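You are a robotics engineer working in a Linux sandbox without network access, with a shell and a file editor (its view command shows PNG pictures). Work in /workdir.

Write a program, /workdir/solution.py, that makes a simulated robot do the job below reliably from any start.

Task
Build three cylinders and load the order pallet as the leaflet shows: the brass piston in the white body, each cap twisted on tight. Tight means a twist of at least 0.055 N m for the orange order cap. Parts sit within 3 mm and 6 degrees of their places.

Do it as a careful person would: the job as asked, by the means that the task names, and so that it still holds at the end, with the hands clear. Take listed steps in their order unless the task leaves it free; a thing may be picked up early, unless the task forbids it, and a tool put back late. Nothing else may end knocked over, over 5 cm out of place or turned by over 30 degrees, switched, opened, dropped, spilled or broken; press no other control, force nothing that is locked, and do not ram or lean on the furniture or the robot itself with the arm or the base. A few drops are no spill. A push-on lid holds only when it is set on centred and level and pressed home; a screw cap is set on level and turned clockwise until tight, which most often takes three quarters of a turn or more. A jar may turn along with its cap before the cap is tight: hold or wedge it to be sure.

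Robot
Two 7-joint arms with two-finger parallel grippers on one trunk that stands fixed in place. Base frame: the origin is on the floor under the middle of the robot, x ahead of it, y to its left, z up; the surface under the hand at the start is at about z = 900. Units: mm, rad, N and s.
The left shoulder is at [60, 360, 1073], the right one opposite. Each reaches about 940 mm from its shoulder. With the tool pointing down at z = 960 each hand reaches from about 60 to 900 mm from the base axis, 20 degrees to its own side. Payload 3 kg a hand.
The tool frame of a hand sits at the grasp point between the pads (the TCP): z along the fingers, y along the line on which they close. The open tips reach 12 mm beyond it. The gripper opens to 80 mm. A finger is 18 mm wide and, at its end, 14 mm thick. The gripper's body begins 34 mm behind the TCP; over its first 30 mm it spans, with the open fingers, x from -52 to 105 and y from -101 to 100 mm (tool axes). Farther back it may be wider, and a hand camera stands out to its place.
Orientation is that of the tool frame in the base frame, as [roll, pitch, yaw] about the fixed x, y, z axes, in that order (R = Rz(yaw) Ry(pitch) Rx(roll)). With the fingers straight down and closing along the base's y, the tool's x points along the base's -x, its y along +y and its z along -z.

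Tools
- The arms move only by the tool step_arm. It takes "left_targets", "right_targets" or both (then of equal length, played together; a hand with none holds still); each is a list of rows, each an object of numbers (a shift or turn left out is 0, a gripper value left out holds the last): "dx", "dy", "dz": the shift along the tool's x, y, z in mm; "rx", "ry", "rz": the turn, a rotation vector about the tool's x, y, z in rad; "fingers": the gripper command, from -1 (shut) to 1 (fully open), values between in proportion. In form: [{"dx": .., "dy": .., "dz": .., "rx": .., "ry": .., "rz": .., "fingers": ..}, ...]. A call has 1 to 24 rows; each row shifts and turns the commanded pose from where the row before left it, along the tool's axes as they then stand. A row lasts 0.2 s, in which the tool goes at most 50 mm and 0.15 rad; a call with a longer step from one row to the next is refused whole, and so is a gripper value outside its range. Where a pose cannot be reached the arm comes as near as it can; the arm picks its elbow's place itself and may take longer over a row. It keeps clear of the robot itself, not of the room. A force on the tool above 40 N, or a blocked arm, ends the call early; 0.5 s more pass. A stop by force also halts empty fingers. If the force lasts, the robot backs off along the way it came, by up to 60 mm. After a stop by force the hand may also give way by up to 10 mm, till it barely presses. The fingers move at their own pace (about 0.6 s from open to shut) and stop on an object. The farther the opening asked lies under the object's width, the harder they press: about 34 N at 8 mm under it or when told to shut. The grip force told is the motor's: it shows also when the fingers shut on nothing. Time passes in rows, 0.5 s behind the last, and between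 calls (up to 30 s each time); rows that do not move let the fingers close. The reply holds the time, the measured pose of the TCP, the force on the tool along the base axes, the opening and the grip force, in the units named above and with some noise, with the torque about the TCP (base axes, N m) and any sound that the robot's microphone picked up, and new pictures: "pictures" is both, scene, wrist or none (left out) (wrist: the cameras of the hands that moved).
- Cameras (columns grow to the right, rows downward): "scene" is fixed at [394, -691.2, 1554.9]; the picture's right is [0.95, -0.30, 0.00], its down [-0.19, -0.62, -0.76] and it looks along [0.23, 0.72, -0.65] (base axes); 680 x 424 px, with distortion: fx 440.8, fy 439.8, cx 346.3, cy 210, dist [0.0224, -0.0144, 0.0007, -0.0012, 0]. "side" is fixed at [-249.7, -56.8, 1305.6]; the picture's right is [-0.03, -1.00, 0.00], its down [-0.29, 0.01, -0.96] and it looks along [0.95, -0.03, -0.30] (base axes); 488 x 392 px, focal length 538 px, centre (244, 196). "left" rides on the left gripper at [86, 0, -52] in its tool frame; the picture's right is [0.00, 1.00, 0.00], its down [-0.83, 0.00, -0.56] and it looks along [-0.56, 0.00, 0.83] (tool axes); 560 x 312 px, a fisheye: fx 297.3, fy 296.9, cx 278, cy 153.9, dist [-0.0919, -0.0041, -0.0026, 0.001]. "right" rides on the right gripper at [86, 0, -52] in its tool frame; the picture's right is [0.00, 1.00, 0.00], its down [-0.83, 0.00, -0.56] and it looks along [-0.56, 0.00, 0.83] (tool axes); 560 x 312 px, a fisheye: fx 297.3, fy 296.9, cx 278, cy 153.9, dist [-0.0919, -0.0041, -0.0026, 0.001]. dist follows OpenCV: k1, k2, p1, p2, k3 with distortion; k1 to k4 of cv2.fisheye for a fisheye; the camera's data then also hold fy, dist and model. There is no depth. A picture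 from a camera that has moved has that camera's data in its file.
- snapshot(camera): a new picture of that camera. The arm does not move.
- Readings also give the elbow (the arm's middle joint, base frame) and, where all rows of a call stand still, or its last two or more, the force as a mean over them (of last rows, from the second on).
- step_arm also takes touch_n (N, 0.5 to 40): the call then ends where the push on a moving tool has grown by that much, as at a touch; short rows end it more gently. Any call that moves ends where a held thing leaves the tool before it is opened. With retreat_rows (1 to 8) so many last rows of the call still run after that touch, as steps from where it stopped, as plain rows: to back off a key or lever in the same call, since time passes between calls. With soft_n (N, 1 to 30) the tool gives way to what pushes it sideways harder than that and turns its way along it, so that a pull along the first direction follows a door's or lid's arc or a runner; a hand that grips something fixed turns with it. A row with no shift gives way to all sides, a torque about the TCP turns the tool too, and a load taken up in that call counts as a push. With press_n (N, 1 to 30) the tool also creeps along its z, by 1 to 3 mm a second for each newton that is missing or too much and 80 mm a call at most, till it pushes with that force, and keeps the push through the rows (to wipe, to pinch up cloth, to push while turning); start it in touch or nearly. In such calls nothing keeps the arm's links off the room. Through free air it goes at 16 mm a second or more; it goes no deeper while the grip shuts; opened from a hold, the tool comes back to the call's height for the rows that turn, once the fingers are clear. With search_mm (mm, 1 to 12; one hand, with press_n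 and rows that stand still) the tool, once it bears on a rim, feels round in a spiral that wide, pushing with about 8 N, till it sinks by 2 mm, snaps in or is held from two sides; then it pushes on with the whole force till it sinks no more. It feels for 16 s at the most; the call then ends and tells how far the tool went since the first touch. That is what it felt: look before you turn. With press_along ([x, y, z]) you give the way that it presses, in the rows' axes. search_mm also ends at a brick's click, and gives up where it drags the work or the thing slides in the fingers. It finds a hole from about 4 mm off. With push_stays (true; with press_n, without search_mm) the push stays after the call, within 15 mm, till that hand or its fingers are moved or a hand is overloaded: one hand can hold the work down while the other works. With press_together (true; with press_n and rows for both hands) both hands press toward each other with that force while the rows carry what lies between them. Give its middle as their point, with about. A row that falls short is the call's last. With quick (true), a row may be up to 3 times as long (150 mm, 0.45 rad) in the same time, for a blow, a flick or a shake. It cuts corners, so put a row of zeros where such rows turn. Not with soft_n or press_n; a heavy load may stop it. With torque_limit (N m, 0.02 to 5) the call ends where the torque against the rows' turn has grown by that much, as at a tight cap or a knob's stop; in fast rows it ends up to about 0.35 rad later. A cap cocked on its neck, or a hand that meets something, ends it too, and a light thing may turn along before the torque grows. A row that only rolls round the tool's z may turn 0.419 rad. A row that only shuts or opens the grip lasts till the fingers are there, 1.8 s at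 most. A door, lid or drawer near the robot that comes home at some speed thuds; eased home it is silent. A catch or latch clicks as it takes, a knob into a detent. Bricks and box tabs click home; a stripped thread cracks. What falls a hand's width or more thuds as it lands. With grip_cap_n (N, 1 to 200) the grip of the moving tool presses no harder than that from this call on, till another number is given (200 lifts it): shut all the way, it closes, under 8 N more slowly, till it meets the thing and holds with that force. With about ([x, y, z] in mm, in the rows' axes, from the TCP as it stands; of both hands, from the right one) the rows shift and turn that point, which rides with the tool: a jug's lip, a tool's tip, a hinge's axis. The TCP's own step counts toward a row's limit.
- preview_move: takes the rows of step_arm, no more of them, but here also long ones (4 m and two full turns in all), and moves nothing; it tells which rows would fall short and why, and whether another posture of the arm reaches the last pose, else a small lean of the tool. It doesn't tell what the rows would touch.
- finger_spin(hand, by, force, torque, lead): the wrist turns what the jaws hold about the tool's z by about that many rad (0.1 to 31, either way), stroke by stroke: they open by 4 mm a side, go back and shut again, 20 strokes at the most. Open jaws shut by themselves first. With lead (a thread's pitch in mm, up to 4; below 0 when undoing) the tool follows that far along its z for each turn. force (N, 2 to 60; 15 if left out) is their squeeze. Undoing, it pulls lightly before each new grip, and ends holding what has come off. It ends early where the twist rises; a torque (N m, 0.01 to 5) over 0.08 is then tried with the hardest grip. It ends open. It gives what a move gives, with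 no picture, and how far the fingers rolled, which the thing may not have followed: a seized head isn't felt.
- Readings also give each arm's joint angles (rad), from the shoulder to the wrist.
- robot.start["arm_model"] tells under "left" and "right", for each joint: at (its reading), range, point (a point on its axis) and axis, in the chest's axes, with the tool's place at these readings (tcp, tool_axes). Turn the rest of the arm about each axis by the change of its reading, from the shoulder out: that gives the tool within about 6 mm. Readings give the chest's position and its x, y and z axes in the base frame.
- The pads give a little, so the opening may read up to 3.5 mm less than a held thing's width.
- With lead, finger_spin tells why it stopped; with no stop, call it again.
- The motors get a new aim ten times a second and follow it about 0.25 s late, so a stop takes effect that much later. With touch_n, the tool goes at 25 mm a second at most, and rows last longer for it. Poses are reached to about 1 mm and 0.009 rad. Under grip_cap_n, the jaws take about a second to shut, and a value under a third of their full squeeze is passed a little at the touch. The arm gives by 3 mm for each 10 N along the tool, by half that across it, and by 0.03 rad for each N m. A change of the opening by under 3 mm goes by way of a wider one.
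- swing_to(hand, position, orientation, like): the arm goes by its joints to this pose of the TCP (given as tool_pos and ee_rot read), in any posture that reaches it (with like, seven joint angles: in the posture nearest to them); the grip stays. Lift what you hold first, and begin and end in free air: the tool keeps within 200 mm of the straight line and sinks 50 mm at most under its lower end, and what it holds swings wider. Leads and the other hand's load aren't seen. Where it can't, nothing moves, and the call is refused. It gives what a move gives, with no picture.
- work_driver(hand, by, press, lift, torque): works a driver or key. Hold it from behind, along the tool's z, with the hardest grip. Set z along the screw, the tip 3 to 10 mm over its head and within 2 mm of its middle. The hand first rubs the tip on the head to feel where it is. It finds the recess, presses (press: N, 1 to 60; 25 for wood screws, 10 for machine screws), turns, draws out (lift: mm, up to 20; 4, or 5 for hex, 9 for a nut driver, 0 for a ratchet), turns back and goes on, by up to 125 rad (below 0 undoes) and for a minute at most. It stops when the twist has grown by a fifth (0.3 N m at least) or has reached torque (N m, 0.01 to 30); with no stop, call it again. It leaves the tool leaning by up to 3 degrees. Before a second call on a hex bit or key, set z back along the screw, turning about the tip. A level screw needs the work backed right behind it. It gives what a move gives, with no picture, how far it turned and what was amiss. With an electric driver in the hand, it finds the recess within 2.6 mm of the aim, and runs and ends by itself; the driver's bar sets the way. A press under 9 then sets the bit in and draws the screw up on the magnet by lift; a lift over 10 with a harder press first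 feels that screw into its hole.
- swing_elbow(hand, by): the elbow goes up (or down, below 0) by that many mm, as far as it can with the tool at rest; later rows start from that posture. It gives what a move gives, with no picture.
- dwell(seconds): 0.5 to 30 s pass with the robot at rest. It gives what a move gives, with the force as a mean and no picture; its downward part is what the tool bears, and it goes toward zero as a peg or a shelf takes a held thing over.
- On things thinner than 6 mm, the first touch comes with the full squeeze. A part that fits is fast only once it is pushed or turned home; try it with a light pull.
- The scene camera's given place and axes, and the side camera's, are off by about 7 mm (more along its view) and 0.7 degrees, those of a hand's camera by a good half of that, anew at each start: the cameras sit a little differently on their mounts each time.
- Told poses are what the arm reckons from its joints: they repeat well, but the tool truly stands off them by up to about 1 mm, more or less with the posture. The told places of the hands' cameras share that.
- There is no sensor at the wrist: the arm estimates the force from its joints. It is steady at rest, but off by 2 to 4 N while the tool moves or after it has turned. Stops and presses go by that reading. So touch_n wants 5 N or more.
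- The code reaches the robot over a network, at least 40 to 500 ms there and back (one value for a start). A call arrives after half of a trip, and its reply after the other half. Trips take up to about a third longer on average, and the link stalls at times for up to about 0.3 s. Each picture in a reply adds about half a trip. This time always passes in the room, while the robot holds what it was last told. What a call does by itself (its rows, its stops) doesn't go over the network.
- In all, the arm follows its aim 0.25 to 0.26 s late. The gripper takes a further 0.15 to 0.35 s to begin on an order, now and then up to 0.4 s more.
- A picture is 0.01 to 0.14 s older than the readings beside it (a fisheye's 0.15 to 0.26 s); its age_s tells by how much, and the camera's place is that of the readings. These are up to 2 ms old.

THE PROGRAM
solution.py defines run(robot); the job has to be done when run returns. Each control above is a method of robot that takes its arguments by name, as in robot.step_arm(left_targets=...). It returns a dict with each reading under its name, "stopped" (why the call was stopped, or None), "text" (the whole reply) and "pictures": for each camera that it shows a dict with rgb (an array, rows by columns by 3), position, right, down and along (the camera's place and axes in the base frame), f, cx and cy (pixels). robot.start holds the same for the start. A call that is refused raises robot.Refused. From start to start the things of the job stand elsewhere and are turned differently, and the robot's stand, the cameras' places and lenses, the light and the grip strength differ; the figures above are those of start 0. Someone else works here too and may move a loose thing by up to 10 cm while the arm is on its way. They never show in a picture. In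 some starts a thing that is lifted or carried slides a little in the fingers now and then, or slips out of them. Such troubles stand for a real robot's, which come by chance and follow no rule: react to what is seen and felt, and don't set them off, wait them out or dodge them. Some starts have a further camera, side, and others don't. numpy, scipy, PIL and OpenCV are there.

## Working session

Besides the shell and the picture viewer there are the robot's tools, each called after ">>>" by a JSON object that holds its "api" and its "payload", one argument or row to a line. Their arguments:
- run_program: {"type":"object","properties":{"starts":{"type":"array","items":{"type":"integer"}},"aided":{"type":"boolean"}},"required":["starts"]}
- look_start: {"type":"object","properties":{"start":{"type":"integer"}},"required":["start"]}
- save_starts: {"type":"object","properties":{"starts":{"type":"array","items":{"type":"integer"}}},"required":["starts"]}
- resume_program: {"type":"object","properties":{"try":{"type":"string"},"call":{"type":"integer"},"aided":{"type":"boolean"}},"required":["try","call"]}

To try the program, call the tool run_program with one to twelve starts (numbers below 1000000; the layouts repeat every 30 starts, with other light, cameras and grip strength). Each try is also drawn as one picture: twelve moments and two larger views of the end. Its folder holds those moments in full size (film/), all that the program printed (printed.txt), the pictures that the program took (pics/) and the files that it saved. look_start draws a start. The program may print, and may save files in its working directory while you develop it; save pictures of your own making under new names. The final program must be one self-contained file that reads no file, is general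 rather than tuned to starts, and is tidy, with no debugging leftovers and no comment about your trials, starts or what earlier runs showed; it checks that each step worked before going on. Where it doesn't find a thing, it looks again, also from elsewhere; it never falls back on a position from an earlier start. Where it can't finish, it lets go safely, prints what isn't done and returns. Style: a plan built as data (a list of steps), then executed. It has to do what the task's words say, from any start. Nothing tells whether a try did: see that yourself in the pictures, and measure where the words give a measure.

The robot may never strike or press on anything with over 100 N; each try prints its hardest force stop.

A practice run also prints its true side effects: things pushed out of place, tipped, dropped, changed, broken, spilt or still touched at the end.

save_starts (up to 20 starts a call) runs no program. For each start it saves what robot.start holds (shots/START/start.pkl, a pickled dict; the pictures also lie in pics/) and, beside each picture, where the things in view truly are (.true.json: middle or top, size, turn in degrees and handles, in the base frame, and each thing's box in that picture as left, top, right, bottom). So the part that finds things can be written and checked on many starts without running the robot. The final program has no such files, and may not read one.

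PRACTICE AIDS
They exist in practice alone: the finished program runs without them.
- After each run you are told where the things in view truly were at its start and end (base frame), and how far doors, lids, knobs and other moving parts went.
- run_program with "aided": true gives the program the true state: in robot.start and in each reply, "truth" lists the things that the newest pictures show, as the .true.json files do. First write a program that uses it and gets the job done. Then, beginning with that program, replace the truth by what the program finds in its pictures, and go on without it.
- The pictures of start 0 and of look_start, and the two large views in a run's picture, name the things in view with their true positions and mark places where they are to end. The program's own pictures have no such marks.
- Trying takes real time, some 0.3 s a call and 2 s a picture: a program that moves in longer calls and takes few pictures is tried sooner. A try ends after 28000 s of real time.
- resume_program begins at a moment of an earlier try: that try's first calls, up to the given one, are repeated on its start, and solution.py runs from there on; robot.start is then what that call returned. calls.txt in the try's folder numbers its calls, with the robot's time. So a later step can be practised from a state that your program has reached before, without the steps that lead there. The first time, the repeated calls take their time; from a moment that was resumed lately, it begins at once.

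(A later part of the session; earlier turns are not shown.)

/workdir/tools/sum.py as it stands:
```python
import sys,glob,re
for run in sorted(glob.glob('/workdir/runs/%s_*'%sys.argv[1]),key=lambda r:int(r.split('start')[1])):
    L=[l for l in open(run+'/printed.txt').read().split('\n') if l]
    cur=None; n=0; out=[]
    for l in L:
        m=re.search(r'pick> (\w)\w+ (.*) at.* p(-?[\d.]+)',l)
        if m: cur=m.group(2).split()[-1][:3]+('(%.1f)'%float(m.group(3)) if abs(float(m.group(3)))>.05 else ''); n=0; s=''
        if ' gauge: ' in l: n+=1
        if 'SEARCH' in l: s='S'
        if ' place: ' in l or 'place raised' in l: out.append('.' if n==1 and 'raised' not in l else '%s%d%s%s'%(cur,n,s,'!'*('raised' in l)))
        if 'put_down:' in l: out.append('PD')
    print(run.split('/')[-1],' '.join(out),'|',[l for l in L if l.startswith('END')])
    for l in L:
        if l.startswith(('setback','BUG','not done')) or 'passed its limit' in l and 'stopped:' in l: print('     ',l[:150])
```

>>> {"api": "run_program", "payload": {
  "starts": [4,5,6,9,11,13,14,17,18,20,21,22],
  "aided": true
}}

```text
start 4: the program ran to its end; ended at 715 s after 333 calls; force stops 0; side effects: none; picture: runs/024_start4/film.png
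truly, at the start (base frame, mm): green order body middle [692.0, 87.0, 916.0], turned -135.0 degrees; red order piston middle [492.0, -185.0, 914.0], turned 157.0 degrees; black order spring middle [817.0, 22.0, 907.0], turned 164.0 degrees; white order body middle [814.0, 212.0, 911.0], turned -102.0 degrees; brass order piston middle [393.0, -144.0, 910.0], turned -32.0 degrees; black order spring middle [505.0, -16.0, 907.0], turned -121.0 degrees; blue order body middle [749.0, 30.0, 916.0], turned -55.0 degrees; red order piston middle [498.0, -231.0, 914.0], turned 125.0 degrees; black order spring middle [553.0, 56.0, 907.0], turned -172.0 degrees; data carrier middle [738.0, 132.0, 913.0], turned -135.0 degrees; orange order cap middle [565.0, -321.0, 904.0], turned 56.0 degrees; orange order cap middle [447.0, -150.0, 908.0], turned 45.0 degrees; orange order cap middle [400.0, -197.0, 908.0], turned 45.0 degrees; order leaflet middle [807.0, -170.0, 1033.0], turned -135.0 degrees; order parts tray middle [479.0, -183.0, 904.0], turned -135.0 degrees; order pallet middle [618.0, -30.0, 920.0], turned 135.0 degrees
truly, at the end (base frame, mm): green order body middle [684.0, -11.0, 947.0], turned -151.0 degrees; red order piston middle [684.0, -11.0, 948.0], turned 103.0 degrees; black order spring middle [683.0, -11.0, 949.0], turned 84.0 degrees; white order body middle [604.0, -93.0, 946.0], turned -170.0 degrees; brass order piston middle [604.0, -94.0, 948.0], turned -101.0 degrees; black order spring middle [603.0, -94.0, 949.0], turned -41.0 degrees; blue order body middle [556.0, -46.0, 947.0], turned 172.0 degrees; red order piston middle [556.0, -46.0, 948.0], turned 23.0 degrees; black order spring middle [557.0, -46.0, 949.0], turned 87.0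 degrees; data carrier middle [638.0, 35.0, 944.0], turned -135.0 degrees; orange order cap middle [604.0, -93.0, 957.0], turned 105.0 degrees; orange order cap middle [556.0, -46.0, 960.0], turned -101.0 degrees; orange order cap middle [684.0, -11.0, 960.0], turned -52.0 degrees; order parts tray middle [479.0, -183.0, 904.0], turned -135.0 degrees

start 5: the program ran to its end; ended at 839 s after 379 calls; force stops 1, the hardest at 40 N; side effects: none; picture: runs/024_start5/film.png
truly, at the start (base frame, mm): green order body middle [657.0, 51.0, 916.0], turned -135.0 degrees; red order piston middle [569.0, -361.0, 910.0], turned -105.0 degrees; black order spring middle [578.0, 67.0, 907.0], turned 115.0 degrees; white order body middle [719.0, 190.0, 911.0], turned -53.0 degrees; brass order piston middle [307.0, -222.0, 910.0], turned -131.0 degrees; black order spring middle [567.0, -232.0, 907.0], turned 84.0 degrees; blue order body middle [791.0, 146.0, 912.0], turned 168.0 degrees; red order piston middle [437.0, -298.0, 914.0], turned -135.0 degrees; black order spring middle [485.0, -339.0, 907.0], turned 80.0 degrees; data carrier middle [719.0, 23.0, 913.0], turned -76.0 degrees; orange order cap middle [494.0, -171.0, 908.0], turned 152.0 degrees; orange order cap middle [411.0, -185.0, 908.0], turned 45.0 degrees; orange order cap middle [365.0, -232.0, 908.0], turned 45.0 degrees; order leaflet middle [774.0, -209.0, 1033.0], turned -134.0 degrees; hex key set middle [704.0, -110.0, 914.0], turned -135.0 degrees; order pallet middle [583.0, -65.0, 920.0], turned 135.0 degrees
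truly, at the end (base frame, mm): green order body middle [649.0, -44.0, 947.0], turned -151.0 degrees; red order piston middle [649.0, -44.0, 948.0], turned 120.0 degrees; black order spring middle [521.0, -76.0, 949.0], turned 40.0 degrees; white order body middle [566.0, -124.0, 946.0], turned -122.0 degrees; brass order piston middle [566.0, -124.0, 948.0], turned 159.0 degrees; black order spring middle [566.0, -125.0, 949.0], turned 14.0 degrees; blue order body middle [520.0, -77.0, 947.0], turned 92.0 degrees; red order piston middle [520.0, -77.0, 948.0], turned 152.0 degrees; black order spring middle [650.0, -44.0, 949.0], turned 19.0 degrees; data carrier middle [603.0, 3.0, 944.0], turned -106.0 degrees; orange order cap middle [520.0, -77.0, 960.0], turned -35.0 degrees; orange order cap middle [566.0, -124.0, 957.0], turned -59.0 degrees; orange order cap middle [649.0, -44.0, 960.0], turned -51.0 degrees; order parts tray middle [444.0, -218.0, 904.0], turned -135.0 degrees

start 6: the program ran to its end; ended at 945 s after 387 calls; force stops 0; side effects: none; picture: runs/024_start6/film.png
truly, at the start (base frame, mm): green order body middle [622.0, 16.0, 916.0], turned -135.0 degrees; red order piston middle [513.0, -398.0, 910.0], turned 105.0 degrees; black order spring middle [485.0, -27.0, 907.0], turned -138.0 degrees; white order body middle [832.0, 51.0, 911.0], turned -115.0 degrees; brass order piston middle [530.0, 13.0, 910.0], turned 118.0 degrees; black order spring middle [429.0, -90.0, 907.0], turned -144.0 degrees; blue order body middle [699.0, -26.0, 916.0], turned -141.0 degrees; red order piston middle [411.0, -275.0, 914.0], turned -104.0 degrees; black order spring middle [351.0, -321.0, 911.0], turned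 -46.0 degrees; data carrier middle [736.0, 133.0, 909.0], turned 111.0 degrees; orange order cap middle [423.0, -174.0, 908.0], turned 45.0 degrees; orange order cap middle [376.0, -221.0, 908.0], turned 45.0 degrees; orange order cap middle [481.0, -251.0, 908.0], turned -137.0 degrees; order parts tray middle [409.0, -253.0, 904.0], turned -135.0 degrees; order pallet middle [547.0, -101.0, 920.0], turned 135.0 degrees; order body tray middle [673.0, 11.0, 904.0], turned -135.0 degrees
truly, at the end (base frame, mm): green order body middle [615.0, -74.0, 947.0], turned -170.0 degrees; red order piston middle [616.0, -73.0, 948.0], turned 86.0 degrees; black order spring middle [485.0, -98.0, 949.0], turned 159.0 degrees; white order body middle [527.0, -148.0, 946.0], turned 12.0 degrees; brass order piston middle [528.0, -148.0, 948.0], turned 52.0 degrees; black order spring middle [528.0, -148.0, 949.0], turned -11.0 degrees; blue order body middle [485.0, -99.0, 947.0], turned 158.0 degrees; red order piston middle [485.0, -98.0, 948.0], turned -170.0 degrees; black order spring middle [617.0, -74.0, 949.0], turned -127.0 degrees; data carrier middle [571.0, -25.0, 944.0], turned 111.0 degrees; orange order cap middle [615.0, -74.0, 960.0], turned -98.0 degrees; orange order cap middle [485.0, -99.0, 960.0], turned -53.0 degrees; orange order cap middle [527.0, -148.0, 957.0], turned 134.0 degrees; order parts tray middle [408.0, -254.0, 904.0], turned -135.0 degrees

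start 9: the program ran to its end; ended at 771 s after 347 calls; force stops 0; side effects: none; picture: runs/024_start9/film.png
truly, at the start (base frame, mm): green order body middle [763.0, 158.0, 916.0], turned -135.0 degrees; red order piston middle [674.0, -315.0, 910.0], turned -125.0 degrees; black order spring middle [510.0, -13.0, 907.0], turned -146.0 degrees; white order body middle [723.0, -69.0, 911.0], turned 128.0 degrees; brass order piston middle [573.0, -168.0, 914.0], turned -59.0 degrees; black order spring middle [515.0, -98.0, 911.0], turned 86.0 degrees; blue order body middle [820.0, 101.0, 916.0], turned -55.0 degrees; red order piston middle [406.0, -105.0, 910.0], turned 54.0 degrees; black order spring middle [605.0, -283.0, 907.0], turned -59.0 degrees; data carrier middle [883.0, 263.0, 909.0], turned 63.0 degrees; orange order cap middle [564.0, -33.0, 908.0], turned 45.0 degrees; orange order cap middle [649.0, -215.0, 904.0], turned -159.0 degrees; orange order cap middle [471.0, -126.0, 908.0], turned 45.0 degrees; order parts tray middle [550.0, -112.0, 904.0], turned -135.0 degrees; order pallet middle [689.0, 41.0, 920.0], turned 135.0 degrees; order leaflet middle [895.0, -84.0, 1033.0], turned -135.0 degrees
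truly, at the end (base frame, mm): green order body middle [753.0, 60.0, 947.0], turned 168.0 degrees; red order piston middle [753.0, 59.0, 948.0], turned 43.0 degrees; black order spring middle [673.0, -22.0, 949.0], turned 147.0 degrees; white order body middle [674.0, -22.0, 946.0], turned 31.0 degrees; brass order piston middle [674.0, -21.0, 948.0], turned -120.0 degrees; black order spring middle [754.0, 60.0, 949.0], turned -46.0 degrees; blue order body middle [626.0, 24.0, 947.0], turned 14.0 degrees; red order piston middle [625.0, 24.0, 948.0], turned -11.0 degrees; black order spring middle [626.0, 24.0, 949.0], turned -125.0 degrees; data carrier middle [706.0, 106.0, 944.0], turned -162.0 degrees; orange order cap middle [753.0, 60.0, 960.0], turned -123.0 degrees; orange order cap middle [626.0, 24.0, 960.0], turned -96.0 degrees; orange order cap middle [674.0, -22.0, 957.0], turned -58.0 degrees

start 11: the program ran to its end; ended at 684 s after 316 calls; force stops 0; side effects: none; picture: runs/024_start11/film.png
truly, at the start (base frame, mm): green order body middle [636.0, 67.0, 916.0], turned -110.0 degrees; red order piston middle [427.0, -91.0, 910.0], turned -72.0 degrees; black order spring middle [555.0, -251.0, 907.0], turned 9.0 degrees; white order body middle [822.0, 150.0, 911.0], turned -69.0 degrees; brass order piston middle [558.0, -398.0, 910.0], turned 100.0 degrees; black order spring middle [338.0, -173.0, 907.0], turned -104.0 degrees; blue order body middle [730.0, 175.0, 912.0], turned -40.0 degrees; red order piston middle [501.0, -253.0, 914.0], turned 32.0 degrees; black order spring middle [610.0, -170.0, 907.0], turned 135.0 degrees; data carrier middle [698.0, 29.0, 913.0], turned -35.0 degrees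; orange order cap middle [458.0, -139.0, 908.0], turned 45.0 degrees; orange order cap middle [439.0, -217.0, 908.0], turned -168.0 degrees; orange order cap middle [365.0, -232.0, 908.0], turned 45.0 degrees; order leaflet middle [769.0, -225.0, 1033.0], turned -135.0 degrees; order pallet middle [583.0, -65.0, 920.0], turned 135.0 degrees; hex key set middle [704.0, -110.0, 914.0], turned -135.0 degrees
truly, at the end (base frame, mm): green order body middle [647.0, -45.0, 947.0], turned -141.0 degrees; red order piston middle [647.0, -45.0, 948.0], turned -133.0 degrees; black order spring middle [519.0, -80.0, 949.0], turned -75.0 degrees; white order body middle [566.0, -127.0, 946.0], turned 7.0 degrees; brass order piston middle [565.0, -127.0, 948.0], turned -22.0 degrees; black order spring middle [646.0, -46.0, 949.0], turned -164.0 degrees; blue order body middle [519.0, -80.0, 947.0], turned -73.0 degrees; red order piston middle [520.0, -80.0, 948.0], turned -39.0 degrees; black order spring middle [566.0, -126.0, 949.0], turned 89.0 degrees; data carrier middle [601.0, 1.0, 944.0], turned -95.0 degrees; orange order cap middle [566.0, -127.0, 957.0], turned -81.0 degrees; orange order cap middle [519.0, -80.0, 960.0], turned 91.0 degrees; orange order cap middle [647.0, -45.0, 960.0], turned -51.0 degrees; order parts tray middle [444.0, -218.0, 904.0], turned -135.0 degrees

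start 13: the program ran to its end; ended at 1134 s after 477 calls; force stops 0; side effects: none; picture: runs/024_start13/film.png
truly, at the start (base frame, mm): green order body middle [728.0, -19.0, 916.0], turned -135.0 degrees; red order piston middle [639.0, -14.0, 910.0], turned -61.0 degrees; black order spring middle [641.0, -302.0, 907.0], turned 106.0 degrees; white order body middle [807.0, -28.0, 915.0], turned 151.0 degrees; brass order piston middle [499.0, -326.0, 914.0], turned 123.0 degrees; black order spring middle [435.0, -218.0, 907.0], turned -97.0 degrees; blue order body middle [813.0, 125.0, 912.0], turned 97.0 degrees; red order piston middle [491.0, -245.0, 914.0], turned -124.0 degrees; black order spring middle [535.0, -291.0, 911.0], turned 62.0 degrees; data carrier middle [773.0, 26.0, 913.0], turned -135.0 degrees; orange order cap middle [563.0, -432.0, 904.0], turned -137.0 degrees; orange order cap middle [554.0, -229.0, 908.0], turned -68.0 degrees; orange order cap middle [436.0, -303.0, 908.0], turned 45.0 degrees; order leaflet middle [842.0, -276.0, 1033.0], turned -135.0 degrees; order body tray middle [779.0, -24.0, 904.0], turned -135.0 degrees; order parts tray middle [515.0, -288.0, 904.0], turned -135.0 degrees
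truly, at the end (base frame, mm): green order body middle [721.0, -118.0, 947.0], turned 167.0 degrees; red order piston middle [591.0, -151.0, 948.0], turned -120.0 degrees; black order spring middle [721.0, -118.0, 949.0], turned 108.0 degrees; white order body middle [638.0, -199.0, 946.0], turned -125.0 degrees; brass order piston middle [637.0, -198.0, 948.0], turned 56.0 degrees; black order spring middle [638.0, -198.0, 949.0], turned -166.0 degrees; blue order body middle [591.0, -151.0, 947.0], turned -171.0 degrees; red order piston middle [721.0, -118.0, 948.0], turned -93.0 degrees; black order spring middle [591.0, -151.0, 949.0], turned 3.0 degrees; data carrier middle [673.0, -71.0, 944.0], turned -135.0 degrees; orange order cap middle [591.0, -151.0, 960.0], turned 98.0 degrees; orange order cap middle [638.0, -199.0, 957.0], turned 100.0 degrees; orange order cap middle [557.0, -239.0, 908.0], turned -53.0 degrees; order parts tray middle [515.0, -288.0, 904.0], turned -135.0 degrees

start 14: the program ran to its end; ended at 806 s after 345 calls; force stops 0; side effects: none; picture: runs/024_start14/film.png
truly, at the start (base frame, mm): green order body middle [692.0, 87.0, 916.0], turned -135.0 degrees; red order piston middle [481.0, -203.0, 914.0], turned 42.0 degrees; black order spring middle [448.0, -81.0, 907.0], turned 36.0 degrees; white order body middle [899.0, 149.0, 911.0], turned -139.0 degrees; brass order piston middle [651.0, -127.0, 910.0], turned 89.0 degrees; black order spring middle [571.0, -307.0, 907.0], turned -49.0 degrees; blue order body middle [749.0, 30.0, 916.0], turned -55.0 degrees; red order piston middle [487.0, -29.0, 910.0], turned 30.0 degrees; black order spring middle [334.0, -185.0, 907.0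], turned 124.0 degrees; data carrier middle [788.0, 194.0, 909.0], turned -84.0 degrees; orange order cap middle [494.0, -103.0, 908.0], turned 45.0 degrees; orange order cap middle [448.0, -249.0, 908.0], turned -26.0 degrees; orange order cap middle [519.0, -164.0, 908.0], turned -114.0 degrees; order parts tray middle [479.0, -183.0, 904.0], turned -135.0 degrees; order pallet middle [618.0, -30.0, 920.0], turned 135.0 degrees; order leaflet middle [807.0, -170.0, 1033.0], turned -135.0 degrees
truly, at the end (base frame, mm): green order body middle [686.0, -8.0, 947.0], turned -147.0 degrees; red order piston middle [560.0, -43.0, 948.0], turned -24.0 degrees; black order spring middle [605.0, -90.0, 949.0], turned -32.0 degrees; white order body middle [605.0, -89.0, 946.0], turned 36.0 degrees; brass order piston middle [606.0, -89.0, 948.0], turned 25.0 degrees; black order spring middle [687.0, -9.0, 949.0], turned -1.0 degrees; blue order body middle [559.0, -43.0, 947.0], turned -146.0 degrees; red order piston middle [686.0, -9.0, 948.0], turned -27.0 degrees; black order spring middle [561.0, -43.0, 949.0], turned 63.0 degrees; data carrier middle [640.0, 38.0, 944.0], turned -114.0 degrees; orange order cap middle [686.0, -8.0, 960.0], turned -86.0 degrees; orange order cap middle [605.0, -89.0, 957.0], turned -36.0 degrees; orange order cap middle [559.0, -43.0, 960.0], turned 180.0 degrees; order parts tray middle [479.0, -183.0, 904.0], turned -135.0 degrees

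start 17: the program ran to its end; ended at 617 s after 306 calls; force stops 0; side effects: none; picture: runs/024_start17/film.png
truly, at the start (base frame, mm): green order body middle [428.0, 601.0, 916.0], turned -90.0 degrees; red order piston middle [605.0, 220.0, 910.0], turned -117.0 degrees; black order spring middle [563.0, 241.0, 907.0], turned -175.0 degrees; white order body middle [521.0, 650.0, 915.0], turned 55.0 degrees; brass order piston middle [381.0, 319.0, 910.0], turned -179.0 degrees; black order spring middle [547.0, 419.0, 907.0], turned 114.0 degrees; blue order body middle [506.0, 767.0, 912.0], turned -126.0 degrees; red order piston middle [522.0, 277.0, 914.0], turned 149.0 degrees; black order spring middle [377.0, 169.0, 907.0], turned -117.0 degrees; data carrier middle [407.0, 766.0, 909.0], turned 156.0 degrees; orange order cap middle [661.0, 234.0, 904.0], turned -91.0 degrees; orange order cap middle [442.0, 291.0, 908.0], turned 59.0 degrees; orange order cap middle [422.0, 194.0, 908.0], turned 90.0 degrees; order pallet middle [458.0, 466.0, 920.0], turned -180.0 degrees; order body tray middle [468.0, 634.0, 904.0], turned -90.0 degrees; hex key set middle [575.0, 520.0, 914.0], turned -90.0 degrees
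truly, at the end (base frame, mm): green order body middle [491.0, 523.0, 947.0], turned -112.0 degrees; red order piston middle [492.0, 524.0, 948.0], turned -94.0 degrees; black order spring middle [426.0, 410.0, 949.0], turned 123.0 degrees; white order body middle [492.0, 409.0, 946.0], turned -15.0 degrees; brass order piston middle [492.0, 409.0, 948.0], turned 104.0 degrees; black order spring middle [492.0, 409.0, 949.0], turned 59.0 degrees; blue order body middle [426.0, 409.0, 947.0], turned 169.0 degrees; red order piston middle [426.0, 409.0, 948.0], turned 84.0 degrees; black order spring middle [492.0, 524.0, 949.0], turned 175.0 degrees; data carrier middle [425.0, 523.0, 944.0], turned 153.0 degrees; orange order cap middle [492.0, 409.0, 957.0], turned 58.0 degrees; orange order cap middle [426.0, 409.0, 960.0], turned -85.0 degrees; orange order cap middle [491.0, 523.0, 960.0], turned -13.0 degrees; order pallet middle [459.0, 466.0, 920.0], turned -180.0 degrees; order parts tray middle [468.0, 260.0, 904.0], turned -90.0 degrees; hex key set middle [575.0, 520.0, 914.0], turned -90.0 degrees

start 18: the program ran to its end; ended at 712 s after 326 calls; force stops 0; side effects: none; picture: runs/024_start18/film.png
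truly, at the start (base frame, mm): green order body middle [753.0, 71.0, 916.0], turned 116.0 degrees; red order piston middle [581.0, 68.0, 910.0], turned -7.0 degrees; black order spring middle [542.0, -320.0, 907.0], turned 73.0 degrees; white order body middle [859.0, 120.0, 911.0], turned -88.0 degrees; brass order piston middle [484.0, -192.0, 914.0], turned -87.0 degrees; black order spring middle [588.0, -209.0, 907.0], turned 41.0 degrees; blue order body middle [666.0, -126.0, 912.0], turned -127.0 degrees; red order piston middle [528.0, -151.0, 914.0], turned -31.0 degrees; black order spring middle [488.0, -236.0, 911.0], turned -82.0 degrees; data carrier middle [836.0, 200.0, 909.0], turned 141.0 degrees; orange order cap middle [491.0, -93.0, 908.0], turned 147.0 degrees; orange order cap middle [447.0, -150.0, 908.0], turned 45.0 degrees; orange order cap middle [400.0, -197.0, 908.0], turned 45.0 degrees; order parts tray middle [479.0, -183.0, 904.0], turned -135.0 degrees; order pallet middle [618.0, -30.0, 920.0], turned 135.0 degrees; order leaflet middle [807.0, -170.0, 1033.0], turned -135.0 degrees
truly, at the end (base frame, mm): green order body middle [686.0, -8.0, 947.0], turned 50.0 degrees; red order piston middle [558.0, -40.0, 948.0], turned -72.0 degrees; white order body middle [603.0, -88.0, 946.0], turned -113.0 degrees; brass order piston middle [602.0, -88.0, 948.0], turned -142.0 degrees; black order spring middle [686.0, -9.0, 949.0], turned -26.0 degrees; blue order body middle [557.0, -41.0, 947.0], turned 139.0 degrees; red order piston middle [685.0, -8.0, 948.0], turned -42.0 degrees; black order spring middle [557.0, -41.0, 949.0], turned -146.0 degrees; data carrier middle [640.0, 39.0, 944.0], turned -84.0 degrees; orange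 order cap middle [603.0, -88.0, 957.0], turned 13.0 degrees; orange order cap middle [557.0, -41.0, 960.0], turned -56.0 degrees; orange order cap middle [686.0, -8.0, 960.0], turned -56.0 degrees; order parts tray middle [479.0, -182.0, 904.0], turned -135.0 degrees

start 20: the program ran to its end; ended at 600 s after 300 calls; force stops 0; side effects: none; picture: runs/024_start20/film.png
truly, at the start (base frame, mm): green order body middle [684.0, 623.0, 912.0], turned 75.0 degrees; red order piston middle [579.0, 132.0, 914.0], turned -54.0 degrees; black order spring middle [514.0, 195.0, 911.0], turned 1.0 degrees; white order body middle [614.0, 664.0, 911.0], turned 94.0 degrees; brass order piston middle [618.0, 191.0, 910.0], turned 19.0 degrees; black order spring middle [409.0, 420.0, 907.0], turned -101.0 degrees; blue order body middle [442.0, 664.0, 912.0], turned 2.0 degrees; red order piston middle [682.0, 117.0, 910.0], turned -61.0 degrees; black order spring middle [578.0, 72.0, 911.0], turned 132.0 degrees; data carrier middle [475.0, 576.0, 913.0], turned -93.0 degrees; orange order cap middle [563.0, 213.0, 908.0], turned 55.0 degrees; orange order cap middle [472.0, 160.0, 908.0], turned 90.0 degrees; orange order cap middle [472.0, 94.0, 908.0], turned 90.0 degrees; order pallet middle [508.0, 366.0, 920.0], turned -180.0 degrees; order body tray middle [513.0, 543.0, 904.0], turned -93.0 degrees; order parts tray middle [518.0, 160.0, 904.0], turned -90.0 degrees
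truly, at the end (base frame, mm): green order body middle [542.0, 425.0, 947.0], turned -65.0 degrees; red order piston middle [476.0, 309.0, 948.0], turned -122.0 degrees; black order spring middle [475.0, 310.0, 949.0], turned -112.0 degrees; white order body middle [543.0, 310.0, 946.0], turned 27.0 degrees; brass order piston middle [543.0, 310.0, 948.0], turned -49.0 degrees; blue order body middle [476.0, 309.0, 947.0], turned -65.0 degrees; red order piston middle [542.0, 425.0, 948.0], turned -51.0 degrees; black order spring middle [543.0, 424.0, 949.0], turned 67.0 degrees; data carrier middle [477.0, 424.0, 944.0], turned -92.0 degrees; orange order cap middle [543.0, 310.0, 957.0], turned -33.0 degrees; orange order cap middle [476.0, 309.0, 960.0], turned -14.0 degrees; orange order cap middle [542.0, 425.0, 960.0], turned -11.0 degrees; order pallet middle [510.0, 366.0, 920.0], turned 180.0 degrees; order body tray middle [513.0, 543.0, 904.0], turned -93.0 degrees; hex key set middle [625.0, 420.0, 914.0], turned -90.0 degrees; order parts tray middle [518.0, 160.0, 904.0], turned -90.0 degrees

start 21: the program ran to its end; ended at 654 s after 310 calls; force stops 0; side effects: none; picture: runs/024_start21/film.png
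truly, at the start (base frame, mm): green order body middle [519.0, 664.0, 912.0], turned -46.0 degrees; red order piston middle [313.0, 126.0, 910.0], turned 0.0 degrees; black order spring middle [482.0, 236.0, 911.0], turned 64.0 degrees; white order body middle [509.0, 327.0, 911.0], turned 88.0 degrees; brass order piston middle [314.0, 239.0, 910.0], turned 71.0 degrees; black order spring middle [522.0, 272.0, 907.0], turned 178.0 degrees; blue order body middle [458.0, 501.0, 916.0], turned -10.0 degrees; red order piston middle [443.0, 199.0, 914.0], turned 117.0 degrees; black order spring middle [426.0, 98.0, 911.0], turned 44.0 degrees; data carrier middle [392.0, 664.0, 909.0], turned 155.0 degrees; orange order cap middle [372.0, 226.0, 908.0], turned 90.0 degrees; orange order cap middle [601.0, 134.0, 904.0], turned 165.0 degrees; orange order cap middle [372.0, 117.0, 908.0], turned 125.0 degrees; order parts tray middle [418.0, 160.0, 904.0], turned -90.0 degrees; order pallet middle [408.0, 366.0, 920.0], turned -180.0 degrees; order body tray middle [418.0, 534.0, 904.0], turned -90.0 degrees
truly, at the end (base frame, mm): green order body middle [438.0, 424.0, 947.0], turned -111.0 degrees; red order piston middle [438.0, 424.0, 948.0], turned -65.0 degrees; black order spring middle [438.0, 424.0, 949.0], turned 12.0 degrees; white order body middle [441.0, 310.0, 946.0], turned 59.0 degrees; brass order piston middle [441.0, 310.0, 948.0], turned 10.0 degrees; black order spring middle [441.0, 309.0, 949.0], turned 115.0 degrees; blue order body middle [375.0, 309.0, 947.0], turned -119.0 degrees; red order piston middle [375.0, 308.0, 948.0], turned 81.0 degrees; black order spring middle [376.0, 309.0, 949.0], turned -65.0 degrees; data carrier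 middle [373.0, 423.0, 944.0], turned 155.0 degrees; orange order cap middle [438.0, 424.0, 960.0], turned -55.0 degrees; orange order cap middle [441.0, 310.0, 957.0], turned 69.0 degrees; orange order cap middle [375.0, 309.0, 960.0], turned 24.0 degrees; order pallet middle [407.0, 366.0, 920.0], turned -179.0 degrees; hex key set middle [525.0, 420.0, 914.0], turned -90.0 degrees; order leaflet middle [647.0, 402.0, 1033.0], turned -91.0 degrees

start 22: the program ran to its end; ended at 946 s after 356 calls; force stops 0; side effects: none; picture: runs/024_start22/film.png
truly, at the start (base frame, mm): green order body middle [734.0, 127.0, 916.0], turned 71.0 degrees; red order piston middle [598.0, 79.0, 910.0], turned -23.0 degrees; black order spring middle [575.0, -275.0, 907.0], turned -59.0 degrees; white order body middle [886.0, 101.0, 911.0], turned -25.0 degrees; brass order piston middle [435.0, -99.0, 910.0], turned 61.0 degrees; black order spring middle [572.0, -185.0, 911.0], turned 35.0 degrees; blue order body middle [780.0, 84.0, 916.0], turned 125.0 degrees; red order piston middle [438.0, -260.0, 914.0], turned 172.0 degrees; black order spring middle [490.0, -233.0, 911.0], turned 121.0 degrees; data carrier middle [832.0, 166.0, 909.0], turned -4.0 degrees; orange order cap middle [533.0, -153.0, 908.0], turned -178.0 degrees; orange order cap middle [447.0, -150.0, 908.0], turned 45.0 degrees; orange order cap middle [398.0, -214.0, 909.0], turned 92.0 degrees; order parts tray middle [479.0, -183.0, 904.0], turned -135.0 degrees; order pallet middle [618.0, -30.0, 920.0], turned 135.0 degrees; order leaflet middle [823.0, -163.0, 1033.0], turned -135.0 degrees
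truly, at the end (base frame, mm): green order body middle [684.0, -9.0, 947.0], turned 6.0 degrees; red order piston middle [557.0, -41.0, 948.0], turned -72.0 degrees; black order spring middle [602.0, -88.0, 949.0], turned 50.0 degrees; white order body middle [601.0, -88.0, 946.0], turned -5.0 degrees; brass order piston middle [601.0, -89.0, 948.0], turned -5.0 degrees; black order spring middle [684.0, -9.0, 949.0], turned -32.0 degrees; blue order body middle [556.0, -41.0, 947.0], turned 56.0 degrees; red order piston middle [684.0, -9.0, 948.0], turned 108.0 degrees; black order spring middle [556.0, -40.0, 949.0], turned 51.0 degrees; data carrier middle [639.0, 38.0, 944.0], turned 147.0 degrees; orange order cap middle [556.0, -41.0, 960.0], turned 20.0 degrees; orange order cap middle [601.0, -88.0, 957.0], turned -59.0 degrees; orange order cap middle [684.0, -9.0, 960.0], turned -97.0 degrees; order parts tray middle [479.0, -183.0, 904.0], turned -135.0 degrees
```

```bash
cd /workdir; python3 tools/sum.py 024
```

```text
024_start4 . . . . . . . . . . . . . | ['END t 715.1 333']
024_start5 . . . . . pis(0.4)4 spr3 . . . cap2 . . | ['END t 838.5 379']
         #304 stopped: stopped in row 4 (right hand): the force on the tool passed its limit at 40 N (the readings are from after the
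024_start6 . . bod2 . . . . . . . . . . | ['END t 945.1 387']
      setback, tighten the cap (white pocket): the fingers have slipped on the cap
      setback, tighten the cap (green pocket): the fingers have slipped on the cap
024_start9 . bod(0.1)4 . . . . . . . . . . . | ['END t 770.9 347']
024_start11 . . . . . . . . . . . . . | ['END t 683.6 316']
024_start13 . bod(-0.2)2 . . . . . spr0! . . . . cap0! cap(-0.1)0! PD . | ['END t 1134.1 477']
      setback, load the spring (white pocket): the spring has slid in the fingers
      setback, load the cap (green pocket): stopped in row 9 (right hand): the held thing left the tool; the commanded pose is now the measured one
      setback, load the cap (green pocket): the cap is not where it was seen
      setback, load the cap (green pocket): the cap is not where it was seen
      setback, load the cap (green pocket): the cap sits badly in the fingers
      setback, load the cap (green pocket): stopped in row 3 (right hand): the held thing left the tool; the commanded pose is now the measured one
      setback, load the cap (green pocket): the cap is not where it was seen
      setback, load the cap (green pocket): the cap is not where it was seen
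      setback, load the cap (green pocket): the cap is not where it was seen
      setback, load the cap (green pocket): the cap is not where it was seen
      setback, load the cap (green pocket): the cap is not where it was seen
      setback, load the cap (green pocket): the cap is not where it was seen
      not done: load the cap (green pocket); tighten the cap (green pocket); inspect the cap (green pocket)
024_start14 . . . . . . . . spr(-0.4)4S . . . . | ['END t 805.5 345']
024_start17 . bod2 . . . . . . . . . . . | ['END t 616.9 306']
024_start18 . . . . . . . spr2 . . . . . | ['END t 712.3 326']
024_start20 . bod2 . . . . . . . . . . . | ['END t 600.1 300']
024_start21 . . . . . . . spr(0.1)2 . cap2 . . . | ['END t 653.5 310']
024_start22 . . . pis4 . . . . . . . . . | ['END t 945.5 356']
```

```bash
cd /workdir && wc -l src/*.py && ls tries 2>/dev/null | tail -20; ls
```

```text
  147 src/a_base.py
  325 src/b1_vision.py
   89 src/b2_things.py
  100 src/c_reach.py
   79 src/d_find.py
  149 src/e_arm.py
  258 src/f1_cell.py
  182 src/f2_scout.py
  212 src/g1_plan.py
  260 src/g2_hands.py
  164 src/h_job.py
   33 src/z_dev.py
 1998 total
exp
pics
runs
shots
solution.py
src
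start0
tools
```

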